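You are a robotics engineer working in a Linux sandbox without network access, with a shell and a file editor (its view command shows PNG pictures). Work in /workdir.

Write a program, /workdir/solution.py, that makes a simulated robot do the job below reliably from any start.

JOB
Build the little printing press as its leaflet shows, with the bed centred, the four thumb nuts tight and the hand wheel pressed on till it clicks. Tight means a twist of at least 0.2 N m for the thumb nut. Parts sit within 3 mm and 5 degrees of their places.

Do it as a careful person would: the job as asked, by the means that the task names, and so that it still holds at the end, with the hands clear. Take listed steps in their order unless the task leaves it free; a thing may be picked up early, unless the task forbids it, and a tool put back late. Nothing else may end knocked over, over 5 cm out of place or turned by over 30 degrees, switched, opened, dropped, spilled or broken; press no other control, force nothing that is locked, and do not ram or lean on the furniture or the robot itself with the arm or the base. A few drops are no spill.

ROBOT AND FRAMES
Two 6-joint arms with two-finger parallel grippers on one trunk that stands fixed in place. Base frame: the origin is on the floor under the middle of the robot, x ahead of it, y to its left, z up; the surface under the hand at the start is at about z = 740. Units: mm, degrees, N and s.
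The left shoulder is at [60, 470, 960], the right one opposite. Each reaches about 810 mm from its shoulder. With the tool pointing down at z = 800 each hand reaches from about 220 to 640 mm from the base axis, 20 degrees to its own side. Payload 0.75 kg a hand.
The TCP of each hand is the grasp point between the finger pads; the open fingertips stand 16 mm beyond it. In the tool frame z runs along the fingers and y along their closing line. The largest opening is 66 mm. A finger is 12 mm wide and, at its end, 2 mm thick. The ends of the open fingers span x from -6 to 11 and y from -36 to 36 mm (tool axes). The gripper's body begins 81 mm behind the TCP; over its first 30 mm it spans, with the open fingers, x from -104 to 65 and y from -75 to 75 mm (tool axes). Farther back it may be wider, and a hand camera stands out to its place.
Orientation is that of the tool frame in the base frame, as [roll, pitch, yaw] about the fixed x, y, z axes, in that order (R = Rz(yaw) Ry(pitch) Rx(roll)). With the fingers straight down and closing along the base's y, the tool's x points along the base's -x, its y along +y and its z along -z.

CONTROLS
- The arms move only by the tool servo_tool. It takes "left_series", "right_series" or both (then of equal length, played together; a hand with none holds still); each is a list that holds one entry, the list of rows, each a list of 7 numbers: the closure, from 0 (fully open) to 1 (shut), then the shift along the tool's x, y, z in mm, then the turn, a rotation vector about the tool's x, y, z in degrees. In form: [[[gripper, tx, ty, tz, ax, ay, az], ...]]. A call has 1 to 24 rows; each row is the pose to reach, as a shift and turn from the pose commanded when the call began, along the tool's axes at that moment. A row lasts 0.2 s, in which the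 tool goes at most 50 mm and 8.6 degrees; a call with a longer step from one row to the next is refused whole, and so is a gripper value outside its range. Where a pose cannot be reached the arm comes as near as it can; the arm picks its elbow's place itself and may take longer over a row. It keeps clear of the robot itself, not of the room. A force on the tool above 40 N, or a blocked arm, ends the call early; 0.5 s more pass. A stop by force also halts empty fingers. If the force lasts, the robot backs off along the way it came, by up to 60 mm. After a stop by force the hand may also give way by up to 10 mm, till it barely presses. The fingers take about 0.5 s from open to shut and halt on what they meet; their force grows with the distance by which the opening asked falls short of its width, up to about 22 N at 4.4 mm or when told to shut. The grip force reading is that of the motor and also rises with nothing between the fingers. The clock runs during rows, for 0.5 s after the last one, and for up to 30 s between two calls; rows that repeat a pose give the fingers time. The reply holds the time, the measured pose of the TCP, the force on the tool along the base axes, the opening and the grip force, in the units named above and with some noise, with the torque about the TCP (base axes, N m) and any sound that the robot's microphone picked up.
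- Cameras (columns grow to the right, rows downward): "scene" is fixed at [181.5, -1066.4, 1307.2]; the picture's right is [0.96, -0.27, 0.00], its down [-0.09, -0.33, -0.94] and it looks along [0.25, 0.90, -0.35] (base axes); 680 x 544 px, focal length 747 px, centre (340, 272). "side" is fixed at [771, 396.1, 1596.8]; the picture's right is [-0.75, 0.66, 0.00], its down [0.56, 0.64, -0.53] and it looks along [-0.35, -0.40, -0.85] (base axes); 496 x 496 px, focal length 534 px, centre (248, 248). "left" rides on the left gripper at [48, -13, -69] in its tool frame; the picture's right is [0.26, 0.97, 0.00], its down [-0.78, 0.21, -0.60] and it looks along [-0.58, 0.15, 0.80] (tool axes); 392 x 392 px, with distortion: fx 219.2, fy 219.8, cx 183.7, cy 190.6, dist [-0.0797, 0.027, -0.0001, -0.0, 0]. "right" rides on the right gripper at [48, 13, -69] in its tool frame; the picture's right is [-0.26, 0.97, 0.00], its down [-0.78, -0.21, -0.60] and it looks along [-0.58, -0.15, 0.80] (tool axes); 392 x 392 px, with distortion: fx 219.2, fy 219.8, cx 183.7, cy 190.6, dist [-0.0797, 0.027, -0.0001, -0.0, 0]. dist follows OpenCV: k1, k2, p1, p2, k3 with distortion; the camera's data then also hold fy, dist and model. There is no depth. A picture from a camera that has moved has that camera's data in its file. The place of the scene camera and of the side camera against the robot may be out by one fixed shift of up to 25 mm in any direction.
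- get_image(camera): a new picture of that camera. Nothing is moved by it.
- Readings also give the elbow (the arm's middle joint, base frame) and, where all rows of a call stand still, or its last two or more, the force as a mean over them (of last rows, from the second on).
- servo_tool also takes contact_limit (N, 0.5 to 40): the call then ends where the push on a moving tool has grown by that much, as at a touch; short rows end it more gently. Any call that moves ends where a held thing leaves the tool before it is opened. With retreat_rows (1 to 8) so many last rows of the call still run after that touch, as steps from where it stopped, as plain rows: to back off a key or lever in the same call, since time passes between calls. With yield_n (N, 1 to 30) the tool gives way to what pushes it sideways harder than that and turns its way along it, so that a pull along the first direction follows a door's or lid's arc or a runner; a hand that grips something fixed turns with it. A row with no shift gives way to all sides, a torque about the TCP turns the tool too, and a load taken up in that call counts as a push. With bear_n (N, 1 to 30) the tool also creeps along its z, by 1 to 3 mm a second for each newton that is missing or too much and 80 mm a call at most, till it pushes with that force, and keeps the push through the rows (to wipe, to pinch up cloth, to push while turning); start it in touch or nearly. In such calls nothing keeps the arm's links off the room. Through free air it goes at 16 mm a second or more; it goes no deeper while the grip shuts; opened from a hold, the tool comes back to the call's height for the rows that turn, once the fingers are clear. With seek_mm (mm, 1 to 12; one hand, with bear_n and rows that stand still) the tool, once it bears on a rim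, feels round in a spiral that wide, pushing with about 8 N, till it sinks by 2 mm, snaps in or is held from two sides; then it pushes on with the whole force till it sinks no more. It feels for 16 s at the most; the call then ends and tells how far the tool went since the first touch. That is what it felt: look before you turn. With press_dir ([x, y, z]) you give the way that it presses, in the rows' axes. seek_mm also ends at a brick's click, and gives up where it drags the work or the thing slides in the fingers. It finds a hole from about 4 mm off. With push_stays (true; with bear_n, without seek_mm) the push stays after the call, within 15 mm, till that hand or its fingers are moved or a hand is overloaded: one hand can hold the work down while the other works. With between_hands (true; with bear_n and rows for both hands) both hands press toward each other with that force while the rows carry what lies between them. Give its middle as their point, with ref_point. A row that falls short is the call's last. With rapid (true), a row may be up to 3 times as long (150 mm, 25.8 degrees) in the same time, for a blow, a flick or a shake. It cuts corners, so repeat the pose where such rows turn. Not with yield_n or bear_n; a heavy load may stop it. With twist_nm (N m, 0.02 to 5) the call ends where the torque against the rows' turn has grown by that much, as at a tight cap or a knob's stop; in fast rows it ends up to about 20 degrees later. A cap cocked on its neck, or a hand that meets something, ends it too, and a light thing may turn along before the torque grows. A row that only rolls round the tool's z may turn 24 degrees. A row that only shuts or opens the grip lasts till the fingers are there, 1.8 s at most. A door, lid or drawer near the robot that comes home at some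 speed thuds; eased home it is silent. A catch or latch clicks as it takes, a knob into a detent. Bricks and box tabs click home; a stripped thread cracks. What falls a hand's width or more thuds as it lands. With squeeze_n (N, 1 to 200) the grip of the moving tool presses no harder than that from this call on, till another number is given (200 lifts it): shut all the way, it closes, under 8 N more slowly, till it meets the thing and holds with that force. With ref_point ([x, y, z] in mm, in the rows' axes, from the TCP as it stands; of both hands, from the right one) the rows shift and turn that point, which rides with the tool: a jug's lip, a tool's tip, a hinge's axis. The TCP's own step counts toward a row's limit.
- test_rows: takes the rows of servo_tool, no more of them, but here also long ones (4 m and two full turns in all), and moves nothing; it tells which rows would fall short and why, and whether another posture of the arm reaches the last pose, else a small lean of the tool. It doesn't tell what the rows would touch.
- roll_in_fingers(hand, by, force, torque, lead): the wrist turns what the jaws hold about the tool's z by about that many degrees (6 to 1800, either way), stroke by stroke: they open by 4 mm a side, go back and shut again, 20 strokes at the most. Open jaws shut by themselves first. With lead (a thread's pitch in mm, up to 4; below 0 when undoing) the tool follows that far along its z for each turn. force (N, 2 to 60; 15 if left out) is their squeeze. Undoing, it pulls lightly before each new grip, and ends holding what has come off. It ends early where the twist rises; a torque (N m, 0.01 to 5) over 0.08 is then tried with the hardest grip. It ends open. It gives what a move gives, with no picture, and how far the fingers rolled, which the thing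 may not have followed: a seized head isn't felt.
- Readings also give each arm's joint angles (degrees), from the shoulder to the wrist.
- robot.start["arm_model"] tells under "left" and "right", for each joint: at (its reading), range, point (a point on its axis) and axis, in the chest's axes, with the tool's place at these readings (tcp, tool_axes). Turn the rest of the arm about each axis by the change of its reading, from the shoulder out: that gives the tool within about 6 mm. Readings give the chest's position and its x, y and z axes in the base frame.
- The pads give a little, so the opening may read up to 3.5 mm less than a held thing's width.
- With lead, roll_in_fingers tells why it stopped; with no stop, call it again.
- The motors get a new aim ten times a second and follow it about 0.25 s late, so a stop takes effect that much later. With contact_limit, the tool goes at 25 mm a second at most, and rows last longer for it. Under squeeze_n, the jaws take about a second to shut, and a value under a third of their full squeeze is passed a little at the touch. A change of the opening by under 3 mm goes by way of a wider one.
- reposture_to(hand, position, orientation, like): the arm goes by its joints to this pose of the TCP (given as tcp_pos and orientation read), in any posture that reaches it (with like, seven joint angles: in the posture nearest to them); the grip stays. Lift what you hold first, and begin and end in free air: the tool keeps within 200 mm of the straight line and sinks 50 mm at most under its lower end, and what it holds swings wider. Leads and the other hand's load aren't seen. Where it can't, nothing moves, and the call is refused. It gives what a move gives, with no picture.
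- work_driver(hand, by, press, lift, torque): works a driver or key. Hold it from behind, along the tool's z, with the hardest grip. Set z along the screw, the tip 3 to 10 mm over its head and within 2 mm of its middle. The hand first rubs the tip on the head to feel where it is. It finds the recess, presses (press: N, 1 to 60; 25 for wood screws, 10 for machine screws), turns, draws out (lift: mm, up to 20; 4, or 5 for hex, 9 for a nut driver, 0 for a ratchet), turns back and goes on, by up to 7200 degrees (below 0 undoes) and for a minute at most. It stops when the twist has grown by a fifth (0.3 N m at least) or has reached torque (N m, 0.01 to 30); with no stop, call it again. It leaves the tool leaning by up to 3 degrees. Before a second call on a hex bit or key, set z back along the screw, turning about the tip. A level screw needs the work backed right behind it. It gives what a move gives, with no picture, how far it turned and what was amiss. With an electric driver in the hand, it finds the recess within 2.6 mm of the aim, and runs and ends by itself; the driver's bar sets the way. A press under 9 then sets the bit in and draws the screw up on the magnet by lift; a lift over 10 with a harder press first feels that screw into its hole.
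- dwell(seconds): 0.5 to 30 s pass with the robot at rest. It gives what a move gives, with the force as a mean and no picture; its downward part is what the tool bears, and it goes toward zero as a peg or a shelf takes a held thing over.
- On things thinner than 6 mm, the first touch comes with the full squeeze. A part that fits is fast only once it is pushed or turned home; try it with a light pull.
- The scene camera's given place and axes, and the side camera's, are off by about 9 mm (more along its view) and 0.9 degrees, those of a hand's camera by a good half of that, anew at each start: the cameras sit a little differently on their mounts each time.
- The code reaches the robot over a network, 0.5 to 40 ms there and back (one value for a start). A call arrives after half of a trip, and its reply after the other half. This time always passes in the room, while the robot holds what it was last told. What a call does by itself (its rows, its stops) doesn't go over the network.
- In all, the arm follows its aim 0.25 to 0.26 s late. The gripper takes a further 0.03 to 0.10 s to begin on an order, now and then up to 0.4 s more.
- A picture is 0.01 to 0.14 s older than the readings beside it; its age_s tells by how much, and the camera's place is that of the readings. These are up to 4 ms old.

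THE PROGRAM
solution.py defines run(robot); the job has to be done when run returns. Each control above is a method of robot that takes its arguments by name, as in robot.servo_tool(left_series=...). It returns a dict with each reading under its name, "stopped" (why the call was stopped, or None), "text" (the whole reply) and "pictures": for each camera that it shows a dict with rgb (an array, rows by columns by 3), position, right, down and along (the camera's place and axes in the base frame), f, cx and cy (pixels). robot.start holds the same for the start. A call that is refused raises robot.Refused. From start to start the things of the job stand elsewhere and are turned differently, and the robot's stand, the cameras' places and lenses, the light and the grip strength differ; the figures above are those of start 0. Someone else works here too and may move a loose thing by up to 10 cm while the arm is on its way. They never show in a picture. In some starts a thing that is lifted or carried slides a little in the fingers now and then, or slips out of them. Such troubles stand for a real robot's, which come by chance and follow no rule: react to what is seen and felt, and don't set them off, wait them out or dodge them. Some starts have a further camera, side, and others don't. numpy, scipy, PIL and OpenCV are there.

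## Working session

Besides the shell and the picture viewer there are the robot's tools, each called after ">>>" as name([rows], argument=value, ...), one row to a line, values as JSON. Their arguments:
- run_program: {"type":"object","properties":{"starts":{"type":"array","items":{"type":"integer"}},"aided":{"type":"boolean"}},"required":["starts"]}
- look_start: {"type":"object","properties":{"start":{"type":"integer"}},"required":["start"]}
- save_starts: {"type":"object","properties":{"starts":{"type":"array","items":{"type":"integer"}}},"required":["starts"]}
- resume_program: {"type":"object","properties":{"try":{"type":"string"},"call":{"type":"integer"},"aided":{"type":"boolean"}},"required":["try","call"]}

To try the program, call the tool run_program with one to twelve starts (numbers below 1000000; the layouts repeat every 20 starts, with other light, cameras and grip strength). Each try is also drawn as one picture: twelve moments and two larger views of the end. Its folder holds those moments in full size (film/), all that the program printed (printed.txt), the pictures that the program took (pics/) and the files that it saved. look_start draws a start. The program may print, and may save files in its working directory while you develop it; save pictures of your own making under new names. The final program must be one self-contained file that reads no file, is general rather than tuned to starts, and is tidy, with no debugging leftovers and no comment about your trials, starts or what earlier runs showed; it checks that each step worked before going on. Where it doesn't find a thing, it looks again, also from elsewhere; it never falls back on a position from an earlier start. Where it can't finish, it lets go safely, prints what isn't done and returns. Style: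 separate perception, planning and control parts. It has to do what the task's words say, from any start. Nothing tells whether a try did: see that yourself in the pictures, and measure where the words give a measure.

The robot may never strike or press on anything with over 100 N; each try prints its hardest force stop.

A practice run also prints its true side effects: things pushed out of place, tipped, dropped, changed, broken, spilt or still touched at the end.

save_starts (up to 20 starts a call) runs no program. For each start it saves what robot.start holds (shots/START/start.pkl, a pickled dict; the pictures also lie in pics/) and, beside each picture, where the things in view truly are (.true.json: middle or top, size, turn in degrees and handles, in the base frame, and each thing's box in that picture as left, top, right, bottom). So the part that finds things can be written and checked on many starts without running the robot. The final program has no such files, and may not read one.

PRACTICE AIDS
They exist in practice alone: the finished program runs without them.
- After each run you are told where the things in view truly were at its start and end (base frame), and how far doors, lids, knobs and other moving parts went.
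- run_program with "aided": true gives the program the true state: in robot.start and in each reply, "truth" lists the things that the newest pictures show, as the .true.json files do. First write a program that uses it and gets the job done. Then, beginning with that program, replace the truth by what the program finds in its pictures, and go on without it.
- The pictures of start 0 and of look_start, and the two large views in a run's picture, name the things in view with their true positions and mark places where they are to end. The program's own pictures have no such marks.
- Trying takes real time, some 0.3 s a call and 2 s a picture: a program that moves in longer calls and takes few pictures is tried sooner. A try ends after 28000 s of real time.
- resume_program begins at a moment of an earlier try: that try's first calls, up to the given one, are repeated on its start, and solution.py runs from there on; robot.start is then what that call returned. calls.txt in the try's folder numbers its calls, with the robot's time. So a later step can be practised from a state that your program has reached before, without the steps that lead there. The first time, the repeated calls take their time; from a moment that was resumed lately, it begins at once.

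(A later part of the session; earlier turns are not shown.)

```bash
cd /workdir; cat src/e_hand.py
```

```text
# ======================================================================================================
# Control: looking, taking and putting
# ======================================================================================================

# Hand poses (x, y, z, yaw, pitch) from which the left camera sees its half of the table; the right mirrors them.
VIEWS = ((340, 110, 930, -15, -5), (450, 110, 930, -20, 0), (545, 150, 905, -8, 5), (550, 260, 915, 0, 0),
         (480, 310, 920, 0, -5), (340, 300, 930, 0, -10))
MORE_VIEWS = ((260, 40, 950, -20, -10), (400, 20, 930, -50, 5), (250, 200, 930, 0, -15), (520, 420, 920, 10, 0),
              (380, 430, 930, 10, -5), (230, 360, 930, 0, -15), (600, 200, 880, -15, 18))
PARK = (230, 380, 980, 0, 10)
SLIP = (4, 0.2, 4, 0.4, 6, 0.4)                 # how a held part may have moved, in the tool's axes
UNGUIDED = ("black roller", "bed", "silver roller")       # nothing leads these to their places
THREAD_PITCH, WRIST_END = 1.25, 165
TIGHT = 0.32                                    # N m as read: the twist asked for, and the wrist's own friction
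PECKS = [(0, 0), (0, 0)] + [(r * np.cos(a), r * np.sin(a)) for r, n in ((1.3, 5), (2.6, 9))
                            for a in np.linspace(0, 2 * np.pi, n, endpoint=False)]


def mirrored(hand, x, y, z, yaw, pitch):
    return pose((x, SIDE[hand] * y, z), downward(SIDE[hand] * yaw, pitch))


def other(hand):
    return HANDS[hand == "left"]


def nearest_hands(place):
    return HANDS if place[1] > 0 else HANDS[::-1]


class Worker:
    """The skills that the leaflet's steps are made of."""

    def __init__(self, robot):
        self.scene = Scene(robot.start)
        self.planner = Planner(self.scene)
        self.rig = Rig(robot, self.scene.linkages)
        self.arms = self.rig.arms
        self.parked = dict.fromkeys(HANDS, False)
        self.asides = {hand: np.zeros(2) for hand in HANDS}     # how far off the studs have been found

    @property
    def base(self):
        return self.scene.find("base")[0]

    def load(self, hand):
        return next((thing for thing in self.scene.things if thing.holder == hand), None)

    def look(self, hand, doubted=None):
        doubted, load = dict(doubted or {}), self.load(hand)
        if load:
            doubted[load] = outer_spreads(load.local, *SLIP)
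            self.scene.loosen(load, doubted[load] / 100)
        return self.scene.observe(hand, self.rig.robot.get_image(camera=hand)["pictures"][hand], doubted)

    def lose(self, thing):
        """Notes that a thing has fallen, somewhere below where it was."""
        frame = self.scene.frame(thing)
        note("DROPPED", thing, frame[:3, 3])
        self.scene.put(thing, None, pose((*frame[:2, 3], TABLE + STANDING[thing.kind]), frame[:3, :3]), np.eye(6))
        thing.lost = True

    def park(self, hand):
        if not self.parked[hand]:
            self.arms[hand].sweep(self.planner.route(hand, mirrored(hand, *PARK), self.load(hand)), 40)
            self.parked[hand] = True

    def travel(self, hand, target, alone=True, lowest=TABLE):
        if alone:
            self.park(other(hand))
        self.parked[hand] = False
        self.arms[hand].sweep(self.planner.route(hand, target, self.load(hand), lowest))

    def rise(self, hand, height):
        arm = self.arms[hand]
        way = Z if self.load(hand) else exit_way(arm.tool)
        arm.line(self.planner.within_reach(hand, shifted(arm.tool, way * height)), free=False)

    def survey(self):
        for hand in HANDS:
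            for view in VIEWS:
                self.travel(hand, mirrored(hand, *view))
                self.look(hand)
        for kind in self.scene.missing():
            self.search(kind)

    def search(self, kind):
        """Looks till all of a kind are known: where a picture hints at one, where one last was, then everywhere."""
        scene, tried = self.scene, []
        lasts = [scene.frame(thing)[:3, 3] for thing in scene.strayed(kind)]
        views = [(hand, mirrored(hand, *view)) for hand in HANDS for view in MORE_VIEWS + VIEWS]
        if lasts:
            views.sort(key=lambda view: np.linalg.norm(apply(view[1], (-25, 0, 150))[:2] - lasts[0][:2]))
        while views and kind in scene.missing():
            hints = [place for _, hinted, place in sorted(scene.hints, key=lambda hint: -hint[0]) if hinted == kind]
            places = [place for place in hints + lasts if all(np.linalg.norm((place - old)[:2]) > 30 for old in tried)]
            if places and len(tried) < 8:
                tried.append(places[0])
                tour = [(hand, tool) for hand in nearest_hands(places[0]) for tool in self.planner.lookouts(hand, places[0])][:3]
            else:
                tour = [views.pop(0)]
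            for hand, tool in tour:
                if kind in scene.missing():
                    self.peer(hand, tool)
        if len(scene.find(kind)) < COUNTS[kind] and len(LIES[kind]) > 1:
            scene.add(kind).lost = True         # from now on it is looked for in any way of lying

    def peer(self, hand, tool):
        self.arms[hand].closure = 0.0
        try:
            self.travel(hand, tool, lowest=890)
        except Trouble:
            return
        self.look(hand)

    def sight_base(self, hand):
        """Looks at the base, from other places too if it is hidden or has moved; tells whether it has stayed."""
        start, before = self.arms[hand].tool, self.scene.frame(self.base)
        shifts = [(0, 0, 0), (-30, 90, 20), (-30, -90, 20), (40, 70, 40), (40, -70, 40)]
        for tried, shift in enumerate(shifts + shifts):
            if tried:
                self.travel(hand, shifted(start, shift), lowest=900)
            self.base.lost |= tried == 4
            self.look(hand)
            signs = [thing.fit for thing in self.scene.riders(self.base) if thing.fit and thing.fit.convincing(0.14)]
            if self.base.fit or len(signs) > 1 or any(fit.support > 0.85 and fit.length > 80 for fit in signs):
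                return not tried and np.abs(offset(before, self.scene.frame(self.base))).max() < 6
        self.base.lost = True
        raise Trouble("the base is not where it was")

    def miss(self, thing):
        """Notes that a thing does not show where it should; it may have been moved or knocked over."""
        self.scene.hand_over(thing, None)
        thing.lost = True

    def take(self, hand, thing, goals, final=False):
        """Grips a thing by a grasp that suits one of the goals; returns the frame at which it is to be put."""
        arm, scene = self.arms[hand], self.scene
        for _ in range(4):
            plan, expected = self.planner.transfer(hand, thing, goals, final), scene.frame(thing)
            if plan is None:
                raise Trouble(f"the {hand} hand has no grasp for the {thing}")
            grasp, tool = plan.grasp, plan.turn @ plan.grasp.tool
            arm.closure = 0.0
            way = exit_way(expected @ tool)
            self.travel(hand, shifted(expected @ tool, way * 55))
            self.look(hand)
            if not thing.fit:
                self.miss(thing)
                raise Trouble(f"the {thing} is not where it was")
            if np.abs(offset(expected, scene.frame(thing))).max() < 8:
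                break
        arm.closure = max(1 - (grasp.width + 2 * grasp.room) / OPENING, 0)
        arm.line(shifted(scene.frame(thing) @ tool, way * 28))
        self.look(hand)
        if thing.lost:
            raise Trouble(f"the {thing} is no longer where it was")
        target, slack = scene.frame(thing) @ tool, min(1.5, grasp.room / 3)
        if arm.settle(shifted(target, way * 26), (slack, slack, 4, 2, 2, 2), TIP) > 2:
            raise Trouble(f"the fingers do not line up with the {thing}")
        if arm.line(target, 5) or arm.settle(target, (1.5, 1.5, 1.2, 2, 2, 2), TIP, 2) > 3.5:
            raise Trouble(f"the fingers do not get down about the {thing}")
        arm.grip(0, squeeze_n=200)
        note("pick", hand, thing, scene.frame(thing)[:3, 3], "tilt", round(np.degrees(np.arccos(-target[2, 2]))), grasp.width, arm.linkage.width, self.rig.reply["clock"])
        if not grasp.width - 5 < arm.linkage.width < grasp.width + 3.5:
            self.miss(thing)
            raise Trouble(f"the fingers did not close on the {thing}")
        local = inverse(arm.tool) @ scene.frame(thing) @ plan.turn
        local[:3, :3] = rot(np.cross(local[:3, :3] @ grasp.tool[:3, 1], Y) / RAD) @ local[:3, :3]
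        local[1, 3] = inverse(grasp.tool)[1, 3]
        scene.put(thing, hand, local, outer_spreads(local, 2, 0.3, 1.5, 0.5, 2, 0.5))
        thing.grasp, arm.held = grasp, arm.linkage.width
        return plan.goal

    def pick(self, hand, thing, goals, final=False):
        goal = self.take(hand, thing, goals, final)
        self.rise(hand, 35)
        self.look(hand)
        return goal

    def release(self, hand, thing, holder, local, cov):
        """Lets go of a thing that stands at a pose in its new holder, and draws the hand up."""
        self.arms[hand].grip(thing.grasp.width + 2 * HOLDS[thing.kind].ease)
        self.scene.put(thing, holder, local, cov)
        self.rise(hand, 40)

    def set_down(self, hand, thing, frame):
        """Stands the held thing on the table."""
        arm, scene = self.arms[hand], self.scene
        self.travel(hand, shifted(frame, Z * 35) @ inverse(thing.local))
        self.look(hand)
        arm.line(shifted(frame, Z * 8) @ inverse(thing.local))
        arm.settle(shifted(frame, Z * 6) @ inverse(thing.local), (6, 6, 2, 2, 2, 6), thing.local[:3, 3], 2)
        arm.line(shifted(frame, Z * -1.5) @ inverse(thing.local), 3, free=False)
        frame = pose((*scene.frame(thing)[:2, 3], frame[2, 3]), frame[:3, :3])
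        self.release(hand, thing, None, frame, outer_spreads(frame, 3, 3, 0.2, 0.2, 0.2, 3))
        self.look(hand)

    def shift(self, thing, hands, wish, avoid=()):
        """Moves a loose thing to a free place near the wished-for one, and stands it upright there. One that cannot be
        righted in one go is stood on its end, or else moved as it lies. Tells whether any of this could be done."""
        planner, up = self.planner, self.scene.frame(thing)[2, :3]
        lies = [AXES] + [lie for lie in [max(LIES[thing.kind], key=lambda lie: lie[2] @ up)] if lie is not AXES]
        if thing.kind in BLOCKS and abs(up[1]) < 0.7 and len(lies) > 1:
            lies.insert(1, rot(ON_END))
        for (stage, lie), hand in itertools.product(enumerate(lies), hands):
            for frames in planner.free_places(hand, thing, lie, wish, avoid):
                if stage and planner.transfer(hand, thing, frames):
                    goals = planner.free_places(hand, thing, lies[stage - 1], frames[0][:2, 3], avoid)[0]
                    frames = [frame for frame in frames if planner.transfer(hand, thing, goals, frame=frame)]
                elif stage:
                    continue
                if frames and planner.transfer(hand, thing, frames):
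                    self.set_down(hand, thing, self.pick(hand, thing, frames))
                    return True
        return False

    def aim(self, thing, seat, height, aside=(0, 0)):
        """The tool's pose that brings the held thing to a height on its way into its seat."""
        return self.scene.frame(self.base) @ shifted(seat.local, seat.way @ (*aside, height)) @ inverse(thing.local)

    def astray(self, thing, seat):
        """A thing's shift and turn from its seat, in the axes of its way in."""
        frame = inverse(self.scene.frame(self.base)) @ self.scene.frame(thing)
        return np.r_[(frame[:3, 3] - seat.local[:3, 3]) @ seat.way, rotvec(frame @ inverse(seat.local)) @ seat.way]

    def approach(self, hand, thing, seat):
        """Brings the held thing to the start of its way in, with the base in sight."""
        for _ in range(3):
            self.travel(hand, shifted(self.aim(thing, seat, seat.entry + 12), Z * seat.drop))
            if self.sight_base(hand):
                break
        self.arms[hand].line(self.aim(thing, seat, seat.entry + 12))
        self.look(hand)

    def hover(self, hand, thing, seat, aside):
        """Lines the held thing up just short of its first touch."""
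        arm, along = self.arms[hand], self.scene.frame(self.base)[:3, :3] @ seat.way[:, 2]
        foot = apply(thing.local, seat.way[:, 2] @ seat.local[:3, :3] * -min(STANDING[thing.kind], 20))
        arm.line(self.aim(thing, seat, seat.entry + 6, aside), 3)
        arm.settle(self.aim(thing, seat, seat.entry + 3.5, aside), (*(0.5 + np.abs(along)), 1, 1, 0.7), foot)

    def insert(self, hand, thing, seat, height):
        """Feels for the way in, and slides the thing along it to a height short of its seat."""
        self.approach(hand, thing, seat)
        on_studs = thing.kind in ("saddle", "spacer", "clamp", "nut")
        for peck in PECKS:
            middle = self.asides[hand] * on_studs
            aside = middle + np.multiply(peck, thing.kind not in UNGUIDED)
            self.hover(hand, thing, seat, aside)
            note("peck", thing, np.round(aside, 1), self.astray(thing, seat))
            if self.slide(hand, thing, seat, height, aside, middle) or self.rig.snapped:
                self.asides[hand] += on_studs * 0.4 * (self.astray(thing, seat)[:2].clip(-1.5, 1.5) - self.asides[hand])
                return
            self.arms[hand].line(self.aim(thing, seat, seat.entry + 14, aside), 5, free=False)
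            if not self.sight_base(hand):
                self.approach(hand, thing, seat)
        raise Trouble(f"the {thing} does not go in")

    def slide(self, hand, thing, seat, height, aside, middle):
        """Slides the thing in, easing it past the ledge where a stud's thread ends; false if it does not go in."""
        arm, lag, catches = self.arms[hand], None, 0
        ledge = THREAD_END + STANDING[thing.kind] - seat.local[2, 3]
        goal = seat.entry - 1.5
        while catches < 7:
            arm.line(self.aim(thing, seat, goal - (lag or 0), aside), 4, free=False)
            *astray, level = self.astray(thing, seat)[:3]
            note("   slide", round(goal, 1), lag and round(lag, 1), self.astray(thing, seat), self.rig.reply[hand + "_force"])
            caught = lag is not None and level > goal + 2.2
            if level < height + (3.5 if caught else 0.3):
                return thing.kind not in UNGUIDED or np.abs(astray).max() < 1.8
            if caught and level > seat.entry - 4.5:
                return False
            if caught:
                catches += 1
                aside = middle + np.array(PECKS[catches]) * 0.7 - 0.4 * (astray - middle)
                arm.line(self.aim(thing, seat, level + 7, aside), 3, free=False)
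                goal = level - 4.5
                continue
            lag = np.clip((lag or 0) + level - goal, -1, 3.5)
            aside = aside - 0.6 * np.array(astray) if thing.kind in UNGUIDED else (aside + astray) / 2 if level < ledge - 2.5 else aside
            stride = 4.5 if level > seat.entry - 4.5 else 20
            goal = max(min(height - 1, level - 4), level - stride, min(ledge, level) - 4.5 if level > ledge - 2 else -np.inf)
        return False

    def around(self, hand, nut, height, aside=0.0):
        """The tool's pose, upright and rolled as it is, with the fingers about a nut or that much above it."""
        axes = self.arms[hand].tool[:3, :3]
        axes = rot(np.cross(axes[:, 2], -Z) / RAD) @ axes
        return pose(self.scene.frame(nut)[:3, 3] + Z * (height + HOLDS["nut"].tip) - axes @ (aside, 0, TIP[2]), axes)

    def regrip(self, hand, nut, twist, aside):
        """Opens the fingers, rolls the wrist back, and takes a nut on its stud anew."""
        arm = self.arms[hand]
        arm.grip(42)
        arm.anchor()
        arm.roll(twist)
        self.look(hand)
        target = self.around(hand, nut, -0.3, aside)
        if arm.tool[2, 3] > target[2, 3] + 6:
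            arm.line(target, 6)
        arm.settle(target, (1.2, 1.2, 1.4, 1.5, 1.5, 20), TIP, 3)
        arm.grip(0, squeeze_n=200)
        if not 21 < arm.linkage.width < 29:
            if not nut.fit and arm.linkage.width < 12:
                self.lose(nut)
            raise Trouble("the fingers did not close on the nut")

    def stroke(self, hand, nut, seat):
        """Turns a nut as far as the wrist goes, slowly where its seat may be near; tells whether it met resistance."""
        arm = self.arms[hand]
        start = arm.twist
        clear = start + (self.astray(nut, seat)[2] - 3.6) / THREAD_PITCH * 360
        stopped = clear > start + 30 and arm.roll(min(clear, WRIST_END), twist_nm=0.2)
        while not stopped and arm.twist < WRIST_END - 8:
            stopped = arm.roll(min(arm.twist + 180, WRIST_END), 8, twist_nm=0.15)
        nut.local = shifted(nut.local, Z * (start - arm.twist) / 360 * THREAD_PITCH)
        self.scene.loosen(nut, spreads(0, 0, 0.5, 0, 0, 0))
        self.scene.loosen(self.base, spreads(0.5, 0.5, 0, 0, 0, 0.3) * (16 if stopped else 1))
        note("   stroke", round(start), round(arm.twist), self.astray(nut, seat)[:3], self.rig.reply[hand + "_moment"][2], arm.linkage.width, (stopped or "")[:60])
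        return bool(stopped)

    def wring(self, hand):
        """Turns a seated nut on by a few degrees at a time; returns the greatest twist that it took."""
        arm, twists = self.arms[hand], []
        for twist in arm.twist + np.arange(3, 22, 3):
            arm.roll(twist, 1.5)
            twists.append(self.rig.reply[hand + "_moment"][2])
            if twists[-1] > TIGHT + 0.08:
                break
        note("   wring", twists, self.rig.reply.get("heard"))
        arm.roll(arm.twist)
        self.scene.loosen(self.base, spreads(2, 2, 0, 0, 0, 1.5))
        return max(twists)

    def screw_down(self, hand, nut, seat):
        """Runs a nut down its stud stroke by stroke, and tightens it."""
        arm, seated, tries = self.arms[hand], False, 0
        if np.linalg.norm(apply(arm.tool, TIP) - self.scene.frame(nut)[:3, 3]) > 50:
            place = self.scene.frame(nut)[:3, 3]
            self.travel(hand, pose(place + Z * 60, downward(heading(place - arm.linkage.shoulder) / 2)))
            self.sight_base(hand)
        for _ in range(18):
            self.regrip(hand, nut, -30 if seated else -WRIST_END, 2.5 if seated else 1)
            if not seated:
                seated = self.stroke(hand, nut, seat)
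                continue
            twist, tries = self.wring(hand), tries + 1
            if twist > TIGHT - 0.02 * (tries - 1):
                arm.grip(42)
                self.rise(hand, 40)
                self.look(hand)
                note("tight", twist, self.astray(nut, seat), self.rig.reply["clock"])
                if self.astray(nut, seat)[2] > 4.5:
                    raise Trouble("a nut binds before it is down")
                return
            seated = twist > 0.2
        raise Trouble("a nut does not get tight")

    def press_on(self, hand, wheel, seat):
        """Presses the wheel on, harder and harder till it clicks, and then draws the roller back to its middle."""
        arm, outward = self.arms[hand], self.scene.frame(self.base)[:3, :3] @ seat.way[:, 2]
        for force in (3, 5, 7, 8.5, 10, 12):
            if self.rig.snapped or self.astray(wheel, seat)[2] < -7:
                break
            self.rig.play({arm: [arm.straining(-outward * force, wheel.local[:3, 3])] * 3})
            note("   press", force, self.astray(wheel, seat), self.rig.reply[hand + "_force"], self.rig.reply.get("heard"))
        self.rig.play({arm: [arm.straining(outward * 0, wheel.local[:3, 3])]})
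        self.scene.loosen(self.base, spreads(2, 2, 0, 0, 0, 1.5))
        for _ in range(4):
            self.look(hand)
            level = self.astray(wheel, seat)[2]
            note("   pressed", self.astray(wheel, seat), self.rig.snapped)
            if not self.rig.snapped or abs(level) < 1:
                return
            arm.line(shifted(arm.tool, outward * -level.clip(-3, 3)), free=False)
```

```bash
cd /workdir; cat src/f_job.py; cat src/y_rec.py; cat t1.py
```

```text
# ======================================================================================================
# The job
# ======================================================================================================

ATTEMPTS = 10
BENCH = pose((305, 10, TABLE), rot(Z * -108))       # where both hands reach all of the base from above


# A part's place on the base. It comes in along the z axis of way and first touches at the height entry above its
# place; drop is how much higher than that the hand arrives.
Seat = collections.namedtuple("Seat", "kind hand local entry drop way")


def seat(kind, hand, place, yaw, entry, way=AXES):
    drop = max(STUD_TOP + STANDING[kind] - place[2] - entry * way[2, 2], 0) + 12
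    return Seat(kind, hand, pose(place, rot(Z * yaw)), entry, drop, way)


def on_studs(kind, floor, ys=(0,)):
    return [seat(kind, hand, (-SIDE[hand] * STUD_X, y, floor + STANDING[kind]), 0, STUD_TOP - floor)
            for hand in HANDS for y in ys]


LEAFLET = [
    *on_studs("saddle", PLATE),
    seat("black roller", "right", (0, 0, 39), 90, 8),
    seat("rest", "left", (0, REST_Y, PLATE + 23), 90, 10), seat("rest", "right", (0, -REST_Y, PLATE + 23), 90, 10),
    *on_studs("spacer", 39),
    seat("bed", "left", (0, 0, 60.6), 0, 6),
    seat("silver roller", "right", (0, 0, 83.6), -90, 6),
    *on_studs("clamp", 84),
    *on_studs("nut", 106, (STUD_Y, -STUD_Y)),
    seat("wheel", "right", (AXLE_COLLAR + HUB_FACE, 0, 83.6), -90, AXLE_END - AXLE_COLLAR, rot(Y * 90)),
]


SHORT = {"saddle": 4, "nut": 10, "wheel": 5}        # how far short of its seat a part's slide ends
# How well a seat fixes a part, along the part's own axes.
LEEWAY = {"black roller": (0.4, 1, 0.4), "silver roller": (0.4, 1, 0.4), "bed": (1, 1.2, 0.4), "nut": (0.4, 0.4, 2),
          "wheel": (0.4, 1.5, 0.4)}


class Builder(Worker):
    """Follows the leaflet."""

    def __init__(self, robot):
        super().__init__(robot)
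        self.mounted = {}       # the part that sits at each step's seat

    def way_to_bench(self, count=12):
        start = self.scene.frame(self.base)
        turn = wrapped(heading(BENCH[:3, 0]) - heading(start[:3, 0]))
        return [pose(start[:3, 3] + share * (BENCH - start)[:3, 3], rot(Z * turn * share) @ start[:3, :3])
                for share in np.linspace(0, 1, count + 1)]

    def clear_way(self, mover, way):
        """Moves aside the loose parts that stand where the mover will pass; way() gives its frames."""
        for _ in range(12):
            things = self.planner.in_the_way(way(), mover.shape, 18, self.base, mover)
            if not things:
                return
            thing = max(things, key=lambda t: STANDING[t.kind])
            twins = sorted(self.scene.find(thing.kind), key=lambda t: -self.scene.frame(t)[1, 3])
            hand = HANDS[twins.index(thing) >= len(twins) / 2]
            avoid = [apply(frame, mover.shape.skeleton * 1.25)[::4, :2] for frame in way()]
            if not self.shift(thing, (hand, other(hand)), (270, SIDE[hand] * 230), avoid):
                break
        raise Trouble(f"the way for the {mover} does not get clear")

    def stud_grip(self, hand, frame):
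        stud = apply(frame, (-SIDE[hand] * STUD_X, -STUD_Y, 62 if len(self.mounted) < 6 else 114))
        axes = downward(heading(stud - self.scene.linkages[hand].shoulder) - SIDE[hand] * 38, 38)
        return pose(stud - axes @ (2, 0, 8), axes)

    def draw_base(self):
        """Draws the base to the bench with both hands, each holding a near stud."""
        self.require("base")
        scene, base = self.scene, self.base
        self.clear_way(base, self.way_to_bench)
        for hand in HANDS:
            arm = self.arms[hand]
            arm.closure = 0.4
            self.travel(hand, shifted(self.stud_grip(hand, scene.frame(base)), Z * 105), alone=hand == "left")
            self.look(hand)
            arm.line(self.stud_grip(hand, scene.frame(base)), 15)
            arm.settle(self.stud_grip(hand, scene.frame(base)), (2, 2, 3, 3, 3, 3), tries=2)
            arm.grip(0, squeeze_n=200)
            note("stud", arm.linkage.width)
        passed = []
        for _ in range(6):
            passed.append(base.local)
            way = self.way_to_bench(40)
            distance = np.linalg.norm(way[-1][:3, 3] - way[0][:3, 3])
            if distance < 25:
                break
            way = way[1:][:int(40 * 110 / distance)]
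            way = way[::-1][::int(200 / distance) + 1][::-1]
            stopped = self.rig.play({arm: arm.lead(arm.through([self.stud_grip(hand, frame) for frame in way]))
                                     for hand, arm in self.arms.items()})
            left, right = (apply(self.arms[hand].tool, (2, 0, 8)) for hand in HANDS)
            axes = rot(Z * heading(right - left))
            base.local = pose((*((left + right) / 2 + axes[:, 1] * STUD_Y)[:2], TABLE), axes)
            note("drag", stopped, way[-1][:3, 3], heading(way[-1][:3, 0]), base.local[:3, 3], heading(axes[:, 0]), left, right, [a.linkage.width for a in self.arms.values()])
        self.rig.play({arm: [arm.angles] for arm in self.arms.values()})
        scene.put(base, None, base.local, spreads(6, 6, 0.2, 0.2, 0.2, 4))
        for hand in HANDS:
            self.arms[hand].grip(30)
            self.rise(hand, 110)
            self.look(hand)
            self.park(hand)
        for thing in self.planner.in_the_way(passed + [base.local], base.shape, 15, base):
            self.miss(thing)
        self.find_strays()

    def find_strays(self):
        for kind in ORDER:
            if self.scene.strayed(kind):
                self.search(kind)

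    def draw_bed(self, hand, bed):
        """Draws the bed toward the shoulder under two fingertips, as it is too flat for a leaning grasp."""
        arm, scene = self.arms[hand], self.scene

        def way():
            outward = (scene.frame(bed)[:3, 3] - arm.linkage.shoulder) * (1, 1, 0)
            return [shifted(scene.frame(bed), unit(outward) * length)
                    for length in np.linspace(0, min(535 - np.linalg.norm(outward), -40), 7)]

        def touch(frame, height):
            outward = (scene.frame(bed)[:3, 3] - arm.linkage.shoulder)[:2]
            axes = downward(heading(outward), np.degrees(np.arcsin(np.clip((np.linalg.norm(outward) - 570) / 200, 0, 0.7))))
            return pose(frame[:3, 3] + Z * (STANDING["bed"] + height + 5 * abs(axes[2, 0])) - axes @ TIP, axes)

        self.clear_way(bed, way)
        arm.closure = 0.0
        self.travel(hand, touch(scene.frame(bed), 60))
        self.look(hand)
        arm.closure = 0.55
        arm.line(touch(scene.frame(bed), 8))
        arm.line(touch(scene.frame(bed), -5), 3, free=False)
        start = arm.tool[:3, 3]
        note("press bed", apply(arm.tool, TIP), self.rig.reply[hand + "_force"])
        arm.follow(arm.through([touch(frame, -5) for frame in way()[1:]]), free=False)
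        note("drawn bed", apply(arm.tool, TIP), self.rig.reply[hand + "_force"])
        scene.put(bed, None, shifted(bed.local, (arm.tool[:3, 3] - start) * (1, 1, 0)), spreads(5, 5, 0.2, 0.2, 0.2, 5))
        self.rise(hand, 70)
        arm.grip(OPENING)
        self.look(hand)

    def require(self, kind):
        """The things of a kind that are yet to be mounted; they are looked for if need be."""
        self.search(kind)
        things = [thing for thing in self.scene.find(kind) if not thing.lost and thing.holder is None]
        if not things:
            raise Missing(f"a {kind} is not to be found")
        return things

    def goal(self, seat):
        return self.scene.frame(self.base) @ shifted(seat.local, Z * SHORT.get(seat.kind, 0))

    def choose(self, seat):
        """A part for the seat and the hand to take it. One that has tipped over or is out of reach is dealt with first."""
        scene = self.scene
        for _ in range(6):
            things = self.require(seat.kind)
            thing = max(things, key=lambda t: 1e3 * self.on_base(t) + SIDE[seat.hand] * scene.frame(t)[1, 3])
            place = scene.frame(thing)[:3, 3]
            hands = nearest_hands(place)
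            for hand in dict.fromkeys((seat.hand, hands[0])):
                if self.planner.transfer(hand, thing, [self.goal(seat)], True):
                    return hand, thing
            if seat.kind == "bed" and np.linalg.norm((place - scene.linkages[hands[0]].shoulder)[:2]) > 540:
                self.draw_bed(hands[0], thing)
            elif not self.shift(thing, dict.fromkeys((seat.hand, *hands)), (350, SIDE[seat.hand] * 220)):
                self.make_room(thing)
        raise Trouble(f"no hand gets a grasp on the {seat.kind}")

    def on_base(self, thing):
        return np.abs((inverse(self.scene.frame(self.base)) @ self.scene.frame(thing))[:2, 3]).max() < 90

    def make_room(self, thing):
        """Moves away a loose part that stands too near for the fingers to get at a thing."""
        frame = self.scene.frame(thing)
        keep_out = [frame[:3, 3] + cuboid((-80, -80, 0), (80, 80, 1)).corners]
        for margin in (10, 25, 50):
            for neighbour in self.planner.in_the_way([frame], thing.shape, margin, self.base, thing):
                hands = nearest_hands(frame[:3, 3])
                if self.shift(neighbour, hands, (300, SIDE[hands[0]] * 260), keep_out):
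                    return
        self.miss(thing)
        raise Trouble(f"the fingers cannot get at the {thing}")

    def sits(self, thing, seat):
        """Whether a part is at its seat; a nut or the wheel may stand short of it."""
        astray, short = self.astray(thing, seat), {"nut": 14, "wheel": 8}.get(seat.kind, 0)
        astray[2] -= astray[2].clip(0, short)
        tilt = np.linalg.norm(np.cross(self.scene.frame(thing)[:3, 2], Z))
        return np.linalg.norm(astray[:3]) < (2.4 if seat.kind in UNGUIDED else 5) and (seat.kind in ROUND or tilt < 0.08)

    def leave(self, hand, thing, seat):
        """Lets go of a part at its seat and checks that it sits there, in doubt from a second place."""
        level = self.astray(thing, seat)[2].clip(-3, 12) if seat.kind in ("nut", "wheel") else 0
        settled = shifted(seat.local, seat.way[:, 2] * level), spreads(*LEEWAY.get(seat.kind, (0.4,) * 3), 0.3, 0.3, 0.3)
        self.release(hand, thing, self.base, *settled)
        self.scene.loosen(self.base, spreads(1, 1, 0, 0, 0, 0.7))
        for lookout in itertools.chain([None], self.planner.lookouts(hand, self.scene.frame(thing)[:3, 3])):
            if lookout is not None:
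                self.scene.put(thing, self.base, *settled)
                self.peer(hand, lookout)
            self.look(hand, {thing: spreads(2, 2, 2, 1, 1, 2)})
            note("seated", thing, self.astray(thing, seat), thing.fit and np.array(thing.fit[3:6]) * 100, self.rig.reply["clock"])
            if thing.fit and self.sits(thing, seat):
                if seat.kind in BLOCKS and np.abs(self.astray(thing, seat)).max() > 1.2:
                    self.scene.put(thing, self.base, *settled)
                return
            if thing.fit and lookout is not None:
                break
        self.scene.hand_over(thing, None)
        raise Trouble(f"the {thing} does not sit at its place")

    def grip_for(self, hand, thing, seat, grip):
        """Grips a part for its seat; returns the seat, turned to suit the way that the part is held."""
        goal = self.goal(seat)
        return seat._replace(local=seat.local @ inverse(goal) @ grip(hand, thing, [goal], True))

    def fit_part(self, step):
        """Fetches a step's part and puts it in its seat."""
        seat = LEAFLET[step]
        hand, thing = self.choose(seat)
        turned = self.grip_for(hand, thing, seat, self.pick)
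        self.rig.snapped = False
        self.insert(hand, thing, turned, SHORT.get(seat.kind, 0))
        self.mounted[step] = thing
        try:
            if seat.kind == "wheel":
                self.press_on(hand, thing, turned)
        finally:
            self.leave(hand, thing, seat)

    def secure(self, wheel, seat):
        """Takes the wheel anew as long as it has not clicked, or holds the roller off its middle."""
        for _ in range(3):
            if self.rig.snapped and abs(self.astray(wheel, seat)[2]) < 2:
                return
            turned = self.grip_for(seat.hand, wheel, seat, self.take)
            try:
                self.press_on(seat.hand, wheel, turned)
            finally:
                self.leave(seat.hand, wheel, seat)
        if not self.rig.snapped:
            raise Trouble("the wheel does not click home")

    def mount(self, step):
        """Does a step of the leaflet, or what a failed try has left of it."""
        seat = LEAFLET[step]
        self.require("base")
        if not self.planner.reaches(seat.hand, seat.kind, shifted(self.goal(seat), Z * seat.entry * seat.way[2, 2])):
            self.draw_base()
        if step in self.mounted and self.mounted[step].holder is None:
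            del self.mounted[step]
        if step not in self.mounted:
            for thing in self.require(seat.kind):
                if seat.kind in ("nut", "wheel") and self.sits(thing, seat):
                    self.scene.hand_over(thing, self.base)
                    self.mounted[step] = thing
        if step not in self.mounted:
            self.fit_part(step)
        if seat.kind == "nut":
            self.screw_down(seat.hand, self.mounted[step], seat)
        if seat.kind == "wheel":
            self.secure(self.mounted[step], seat)

    def put_away(self, hand, thing):
        """Stands a held part on a free place, in any way that the grasp allows, to be looked at afresh."""
        self.rise(hand, max(905 - self.arms[hand].tool[2, 3], 10))
        obstacles, grasp = self.planner.obstacles(thing), thing.grasp._replace(tool=inverse(thing.local))
        for lie in LIES[thing.kind]:
            for frames in self.planner.free_places(hand, thing, lie, (330, SIDE[hand] * 230)):
                frames = np.concatenate([frame @ symmetries(thing.kind) for frame in frames])
                _, i = self.planner.best_frame(hand, frames, grasp, HOLDS[thing.kind].ease, obstacles, TABLE, 60)
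                if i is not None:
                    self.set_down(hand, thing, frames[i])
                    thing.lost = True
                    return
        raise Trouble(f"there is no place for the {thing}")

    def free_hands(self):
        """Empties the hands and draws them up, after a step has failed."""
        for hand, arm in self.arms.items():
            thing = self.load(hand)
            if thing:
                arm.grip(0)
                if abs(arm.linkage.width - thing.grasp.width) > 5:
                    self.lose(thing)
                else:
                    arm.held = arm.linkage.width
                    self.put_away(hand, thing)
            if not self.parked[hand]:
                arm.grip(min(max(arm.linkage.width + 12, 30), OPENING))
                self.rise(hand, np.clip(900 - arm.tool[2, 3], 5, 50))

    def persist(self, step, *arguments):
        """Tries a step again and again, putting right what each failure has left."""
        misses = 0
        for attempt in range(ATTEMPTS):
            try:
                if attempt:
                    self.free_hands()
                    self.find_strays()
                return step(*arguments)
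            except Trouble as trouble:
                note("TROUBLE", trouble, self.rig.reply["clock"])
                misses += isinstance(trouble, Missing)
                if attempt == ATTEMPTS - 1 or misses > 1:
                    raise

    def withdraw(self):
        self.free_hands()
        for hand in HANDS:
            self.park(hand)


def run(robot):
    builder, step = Builder(robot), 0
    try:
        builder.persist(builder.survey)
        builder.persist(builder.draw_base)
        for step in range(len(LEAFLET)):
            builder.persist(builder.mount, step)
        print("The press is built.")
    except Trouble as trouble:
        print(f"Stopped, because {trouble}. Not done: " + ", ".join(seat.kind for seat in LEAFLET[step:]) + ".")
    try:
        builder.persist(builder.withdraw)
    except Trouble as trouble:
        print(f"The hands could not be cleared: {trouble}.")


# ---- development only
import pickle, time, sys, os
np.set_printoptions(suppress=True, linewidth=200, precision=1)
NOTES = []
def note(*a):
    NOTES.append(" ".join(map(str, a)))
    if a[0] in ("TROUBLE", "DROPPED"): print(NOTES[-1][:90])
CAP = 2700
class Recorder:
    def __init__(self, robot, calls=0):
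        self.robot, self.start, self.Refused, self.log = robot, robot.start, robot.Refused, [("start", {}, robot.start)]
        self.calls = calls
    def __getattr__(self, name):
        def call(**kw):
            r = getattr(self.robot, name)(**kw)
            self.calls += 1
            self.log.append((name, kw, r))
            if r.get("clock", 0) > CAP: raise RuntimeError("time cap")
            return r
        return call
    def save(self):
        pickle.dump(self.log, open("log.pkl", "wb"))
class OldFit:
    def __new__(cls, *a): return Fit(*(a + (0,))[:8])
def freeze(x):
    import io
    class P(pickle.Pickler):
        def persistent_id(self, o):
            if isinstance(o, Recorder): return "robot"
            if isinstance(o, Shape): return "shape:" + [k for k, s in SHAPES.items() if s is o][0]
            if isinstance(o, type) and globals().get(o.__name__) is o and o.__module__ == Shape.__module__: return "class:" + o.__name__
            if isinstance(o, dict) and "stopped" in o: return "reply"
    f = io.BytesIO(); P(f, 2).dump(x); return f.getvalue()
def thaw(data, robot=None):
    x = _thaw(data, robot); S = x[0] if isinstance(x, tuple) else x.scene
    if not hasattr(S, "hints"): S.hints, S.stands = [], []
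    return x
def _thaw(data, robot=None):
    import io
    class U(pickle.Unpickler):
        def persistent_load(self, k):
            if k == "robot": return robot
            if k == "class:Fit": return OldFit
            if k == "reply": return robot and robot.start
            return (SHAPES if k[0] == "s" else globals())[k[6:]]
    return U(io.BytesIO(data)).load()
_observe = Scene.observe
LOOKS = []
def observe(self, hand, picture, doubted=None):
    LOOKS.append((REC.calls, hand, picture, freeze((self, doubted))))
    return _observe(self, hand, picture, doubted)
Scene.observe = observe
def mark(b, name):
    note(f"== {name} call {REC.calls} clock {b.rig.reply.get('clock')} real {time.time() - T0:.0f}")
    open(f"state{REC.calls}.pkl", "wb").write(freeze(b))
def session(robot, work, resume=None):
    global REC, T0
    T0 = time.time()
    REC = Recorder(robot, resume[1] if resume else 0)
    b = thaw(open(f"/workdir/runs/{resume[0]}/state{resume[1]}.pkl", "rb").read(), REC) if resume else Builder(REC)
    if not hasattr(b.rig, "snapped"): b.rig.snapped = False
    try:
        work(b)
    except Exception:
        import traceback; print(traceback.format_exc()[-700:])
    open("notes.txt", "w").write("\n".join(NOTES) + "\n")
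    print("clock", b.rig.reply.get("clock"), "real", round(time.time() - T0))
    pickle.dump(LOOKS, open("looks.pkl", "wb"))
    REC.log = [(n, k, {a: v for a, v in r.items() if a != "pictures"}) if n != "start" else (n, k, r) for n, k, r in REC.log]
    REC.save()
def work(b):
    try:
        b.persist(b.survey); mark(b, "survey")
        b.persist(b.draw_base); mark(b, "base")
        for step in range(len(LEAFLET)):
            b.persist(b.mount, step); mark(b, f"{step} {LEAFLET[step].kind}")
        print("BUILT")
    except Trouble as t:
        print("GAVE UP", t)
    b.persist(b.withdraw)
def run(robot):
    session(robot, work)
```

```bash
cd /workdir; cat tq.py; python tq.py 024_start75 186 215 right; grep -n "black roller" -A14 runs/024_start75/notes.txt | head -90
```

```text
"""tq.py RUN a b hand: measured joints and the sent step in joint space"""
from dv import *
np.set_printoptions(precision=2)
L=log(sys.argv[1]);a,b,h=int(sys.argv[2]),int(sys.argv[3]),sys.argv[4]
l=Linkage(L[0][2],h);prev=None
for i in range(a,b):
    n,k,r=L[i]
    if n=='get_image': print(i,'pic');continue
    if h+'_series' not in k: continue
    row=np.array(k[h+'_series'][0][-1][1:])
    l.read(r)
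    if prev is not None:
        dq=l.solve(nudged(l.links(prev)[0],row),prev,true=False)-prev
        print(i,len(k[h+'_series'][0]),'sent',dq,'moved',l.angles-prev,r[h+'_force'],r[h+'_tcp_pos'])
    prev=l.angles.copy()
print(prev)
187 pic
188 16 sent [ 42.59 -20.21  20.11 -21.82  21.09  58.85] moved [ 42.92 -20.06  19.9  -22.91  22.23  58.95] [5.2, 18.0, -5.9] [292.9, 6.8, 919.8]
189 pic
190 12 sent [ -0.7   11.48   4.42  -3.31 -11.91   9.52] moved [ -0.5    9.72   5.02  -4.   -12.25  10.46] [-0.9, 1.6, 3.4] [294.7, 8.2, 808.8]
191 pic
192 2 sent [-0.01  0.76 -1.07  0.69 -0.   -0.28] moved [-0.01  0.81 -0.43  0.12 -0.02 -0.23] [-3.0, -12.8, 2.3] [294.6, 8.4, 803.3]
193 1 sent [-0.    0.27 -0.   -0.02 -0.3   0.68] moved [-0.07  0.35 -0.51  0.74  0.03  0.07] [-3.6, -12.7, 2.9] [293.9, 9.4, 801.2]
194 1 sent [ 0.   -0.   -0.    0.36  0.81 -0.95] moved [-0.14  0.04 -0.09  0.35  0.11 -0.78] [-1.9, -9.7, 0.6] [294.4, 8.6, 800.7]
195 1 sent [ 0.   -0.    0.    0.28  0.01 -0.25] moved [-0.   -0.02  0.03 -0.01 -0.01  0.01] [-1.2, -4.0, 2.7] [294.4, 8.5, 800.7]
196 1 sent [ 0.   -0.    0.    0.06  0.05 -0.02] moved [ 0.    0.04 -0.04  0.02  0.06  0.07] [0.4, 3.8, 1.1] [294.4, 8.4, 800.5]
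197 2 sent [ 0.37  0.55  0.59 -1.15 -1.09  1.43] moved [ 0.    0.04 -0.04  0.02  0.06  0.07] [-0.9, -5.6, 3.3] [294.4, 8.3, 800.3]
198 3 sent [ 0.34  1.03  1.   -1.08 -1.2   1.42] moved [ 0.    0.01 -0.   -0.   -0.01  0.01] [-0.2, -4.7, 3.2] [294.4, 8.3, 800.2]
199 3 sent [ 0.34 -2.65  0.83 -0.23  0.78 -0.58] moved [ 0.11 -0.95  0.82 -0.1   0.48 -0.63] [4.8, 15.5, -10.4] [293.5, 5.2, 805.5]
200 pic
201 2 sent [ 0.01  2.42 -0.02 -0.54 -1.3   1.  ] moved [ 0.16 -0.12  0.34 -0.46 -0.38  0.58] [-1.4, -2.5, 3.1] [292.7, 5.9, 805.6]
202 1 sent [ 0.    1.04  0.   -1.01 -1.07  1.48] moved [ 0.03  0.05 -0.   -0.12  0.03  0.11] [-1.5, -3.5, 3.2] [292.7, 5.9, 805.4]
203 3 sent [-0.39  1.64 -0.73 -0.42 -1.29  1.02] moved [-0.01  0.22 -0.03 -0.07 -0.13  0.  ] [-1.9, -3.2, 3.2] [292.8, 5.9, 803.6]
204 3 sent [-0.42  1.64 -1.17 -0.27 -1.    0.79] moved [ 0.01  0.01  0.01 -0.   -0.    0.02] [0.0, -4.0, 3.2] [292.7, 5.9, 803.5]
205 2 sent [-0.37 -1.96 -0.75  0.68  0.53 -0.67] moved [ 0.03 -0.03 -0.45  0.36  0.43 -0.29] [-0.4, 1.3, -8.6] [292.4, 6.9, 805.5]
206 pic
207 2 sent [-0.11  2.38 -0.02 -0.69 -1.02  1.01] moved [-0.42  0.35 -0.16 -0.28 -1.05  0.56] [-2.0, -7.4, 1.9] [296.0, 8.9, 802.9]
208 1 sent [ 0.   -0.    0.    1.19  0.39 -1.04] moved [-0.04  0.23 -0.21  1.2   0.31 -1.46] [-3.5, -13.8, 2.0] [293.8, 7.4, 799.9]
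209 1 sent [-0.    0.   -0.   -0.47 -0.    0.61] moved [-0.01 -0.03  0.07 -0.2  -0.1   0.46] [-1.6, -6.1, 0.9] [294.2, 7.5, 800.1]
210 2 sent [ 0.46  0.77  0.71 -1.19 -0.91  1.44] moved [ 0.03  0.15 -0.06 -0.25  0.06  0.56] [-1.0, -1.2, 3.4] [294.6, 7.5, 799.5]
211 3 sent [ 0.48  1.24  0.7  -1.32 -1.08  1.53] moved [-0.01 -0.    0.03 -0.01 -0.03  0.01] [-0.9, -1.9, 4.1] [294.7, 7.4, 799.4]
212 3 sent [ 0.47 -2.62  0.69 -0.48  0.92 -0.51] moved [ 0.28 -0.8   0.42 -0.43  0.55 -0.45] [4.2, 15.0, -10.8] [293.6, 6.8, 805.8]
213 pic
214 2 sent [-0.38  2.46 -0.06 -0.33 -0.97  1.02] moved [ 0.06 -0.03  0.26 -0.51 -0.67  1.09] [0.5, 1.6, 3.7] [293.6, 8.3, 805.3]
[ 77.3   44.78  79.52 -45.61  59.37  25.35]
38:pick right black roller [ 624.3 -142.5  761.2] tilt 24 32 30.9 287.8
39:peck black roller [0. 0.] [-0.8  0.3 11.6 -0.3 -0.2 -0.1]
40-   slide 6.5 None [-0.7  0.3 11.4 -0.3 -0.2 -0.2] [-0.9, -5.6, 3.3]
41-   slide 6.9 3.5 [-0.7  0.3 11.3 -0.3 -0.2 -0.2] [-0.2, -4.7, 3.2]
42:peck black roller [0. 0.] [ 2.3 -0.9 16.4  0.3 -0.5  0.1]
43-   slide 6.5 None [ 2.3 -0.8 14.6  0.3 -0.6  0.2] [-1.9, -3.2, 3.2]
44-   slide 10.1 3.5 [ 2.3 -0.9 14.5  0.3 -0.6  0.2] [0.0, -4.0, 3.2]
45:peck black roller [0. 0.] [ 0.2  0.2 11.  -0.8 -0.4  0. ]
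46-   slide 6.5 None [ 0.2  0.6 10.5 -0.5 -0.2 -0.3] [-1.0, -1.2, 3.4]
47-   slide 6.0 3.5 [ 0.2  0.8 10.4 -0.5 -0.2 -0.3] [-0.9, -1.9, 4.1]
48:peck black roller [0. 0.] [ 0.1 -0.2 15.3  0.2  0.4  0.1]
49-   slide 6.5 None [ 0.2 -0.2 15.   0.2  0.3  0.1] [-0.1, 1.9, 3.7]
50-   slide 10.5 3.5 [ 0.3 -0.2 14.8  0.2  0.3  0.1] [0.1, 1.0, 2.8]
51:peck black roller [0. 0.] [ 0.1 -0.7 10.2 -0.6 -0.7  0.2]
52-   slide 6.5 None [ 0.1 -0.7 10.1 -0.6 -0.7  0.2] [-3.2, -8.3, 3.2]
53-   slide 5.6 3.5 [ 0.1 -0.6 10.  -0.6 -0.7  0.1] [-1.3, -0.5, 2.4]
54:peck black roller [ 0. -0.] [-0.9  0.6 11.3  0.2 -0.1 -0.1]
55-   slide 6.5 None [-1.   0.6 11.2  0.2 -0.1 -0.1] [-1.6, -8.0, 1.7]
56-   slide 6.7 3.5 [-1.1  0.5 11.1  0.1 -0.1 -0.1] [-1.3, -8.1, 2.0]
57:peck black roller [ 0. -0.] [-0.2 -0.  11.8 -0.1  0.3  0.1]
58-   slide 6.5 None [ 0.5  0.7 11.5  0.1  0.3 -0.2] [-1.3, -4.9, 1.9]
59-   slide 7.0 3.5 [-0.   0.5 11.2 -0.   0.4 -0.2] [-1.6, -5.6, 2.1]
60:peck black roller [0. 0.] [-1.5  0.2 14.6  0.1  0.3 -0.2]
61-   slide 6.5 None [-1.5  0.1 14.4  0.1  0.3 -0.2] [-1.4, -3.5, 2.7]
62-   slide 9.9 3.5 [-1.5  0.1 14.3  0.1  0.3 -0.1] [-1.1, -4.1, 2.7]
63:peck black roller [0. 0.] [ 1.5 -1.4 13.7 -0.4 -0.1  0.3]
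64-   slide 6.5 None [ 1.5 -1.4 13.6 -0.4 -0.1  0.3] [-2.2, -4.6, 2.9]
65-   slide 9.1 3.5 [-2.1  2.9  3.1  0.1 -0.1  0. ] [-2.8, -11.4, 3.0]
66-   slide -1 -1.0 [-2.4  3.4  3.4  0.4  0.2 -0.1] [-0.8, -2.3, 4.2]
67:peck black roller [0. 0.] [-0.1  0.  11.8 -0.2 -0.3 -0.2]
68-   slide 6.5 None [ 1.7  0.   9.9  0.1 -0.4 -0.2] [1.7, 7.6, -1.9]
69-   slide 5.4 3.4 [ 1.4 -0.  10.   0.1 -0.4 -0.1] [-1.1, -4.8, 0.8]
70:peck black roller [0. 0.] [-0.2  0.3 12.6  0.1  0.1 -0.2]
71-   slide 6.5 None [ 0.5  0.2 10.9  0.1 -0.2 -0.1] [-2.5, -12.2, 1.4]
72-   slide 6.4 3.5 [ 0.4  0.2 10.9  0.1 -0.1 -0.1] [-2.3, -12.0, 1.9]
73:peck black roller [0. 0.] [ 0.2  0.4 11.3 -0.2  0.2  0.1]
74-   slide 6.5 None [ 0.7  0.9  8.2  0.   0.1 -0.3] [-3.9, -14.0, 3.1]
75-   slide 3.7 1.7 [ 0.5  1.   8.3  0.   0.2 -0.3] [-3.6, -13.0, 2.5]
76:peck black roller [ 0. -0.] [-1.1 -0.1 10.9 -0.  -0.2  0.1]
77-   slide 6.5 None [-1.1 -0.2 10.8 -0.  -0.2  0.1] [-0.6, 0.4, 0.7]
78-   slide 6.3 3.5 [-1.1 -0.2 10.7 -0.  -0.2  0.1] [0.0, 0.9, 1.1]
79:peck black roller [ 0. -0.] [ 0.   0.1 10.6 -0.1  0.1  0. ]
80-   slide 6.5 None [ 1.   1.9  7.3  0.2  0.  -0.2] [-3.4, -12.6, 3.5]
81-   slide 2.8 0.8 [ 0.8  1.9  7.3  0.2  0.  -0.1] [-2.5, -11.2, 3.4]
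82:peck black roller [ 0. -0.] [-0.1  0.3 13.   0.  -0.4  0.3]
83-   slide 6.5 None [ 0.1  0.3 12.4  0.1 -0.6  0.2] [-1.1, -8.1, 1.0]
84-   slide 7.9 3.5 [ 0.1  0.3 12.3  0.1 -0.6  0.2] [-1.6, -8.0, 2.8]
85:peck black roller [ 0. -0.] [-0.2 -0.2 11.3 -0.   0.   0.2]
86-   slide 6.5 None [-0.3 -0.2 11.3 -0.   0.   0.2] [-3.7, -10.5, 2.8]
87-   slide 6.8 3.5 [-0.5 -0.2 11.3 -0.   0.   0.2] [-2.4, -10.7, 1.5]
88:TROUBLE the black roller does not go in 403.6
89:pick right black roller [ 273.4 -195.7  755.7] tilt 4 32 31.0 440.9
90:peck black roller [0. 0.] [ 0.   0.4 11.5  0.2  0.1  0.1]
91-   slide 6.5 None [-0.9  0.4  7.3  0.1  0.3  0.1] [-2.7, -4.4, 2.8]
92-   slide 2.8 0.8 [-1.1 -0.3  3.6 -0.1  0.5 -0. ] [-1.3, -5.7, 3.6]
93-   slide -0.9 1.6 [-0.9  0.5  0.7  0.1  0.4  0.2] [0.5, 1.6, 5.0]
94-   slide -3.3 3.2 [-1.   0.6  0.   0.4  0.3  0.3] [-1.7, 2.0, 8.1]
95:seated black roller [-1.3  0.3 -0.5 -0.  -0.6 -0.2] [89.5 53.5 96.4] 458.8
96:== 2 black roller call 352 clock 458.8 real 678
97-pick left rest [474.1 386.4 762.6] tilt 0 20 19.1 472.6
98-peck rest [0. 0.] [-1.8 -1.5 10.8 -0.8  0.   0.1]
99-   slide 8.5 None [ 0.4  1.9 10.9  0.4 -0.3  0.1] [3.3, -4.3, 2.5]
100-   slide 6.4 2.4 [ 0.7  1.7  9.4 -0.   0.1 -0.3] [-8.3, 15.0, 7.2]
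101-peck rest [0. 0.] [-0.1  0.1 12.1 -0.2 -0.9  0. ]
102-   slide 8.5 None [ 0.5  2.7 13.4  0.5 -0.4  0.1] [-12.7, 18.9, 1.1]
103-   slide 8.9 3.5 [ 1.2  3.4 10.4  0.3 -0.2  0.1] [-12.4, 19.2, 0.2]
104-   slide 5.9 3.5 [ 2.2  4.1 10.4  0.5 -0.4  0.3] [0.5, 0.6, 9.2]
105-peck rest [1.3 0. ] [ 1.3 -0.3 13.2 -0.2 -0.2  0.1]
106-   slide 8.5 None [0.6 1.  9.4 0.2 0.2 0. ] [2.1, -3.1, 3.8]
107-   slide 4.9 0.9 [0.6 0.6 4.5 0.1 0.2 0. ] [-0.5, 1.1, 3.2]
108-   slide -1 0.5 [ 0.6  0.9  0.5  0.2  0.  -0. ] [3.4, -4.9, 6.3]
109-   slide -3.5 2.0 [ 0.7  1.   0.5  0.2 -0.  -0. ] [-3.3, 5.7, 10.5]
110-seated rest [ 0.6 -0.4  0.2  0.1  0.  -0. ] [100.   77.3 100. ] 507.5
```

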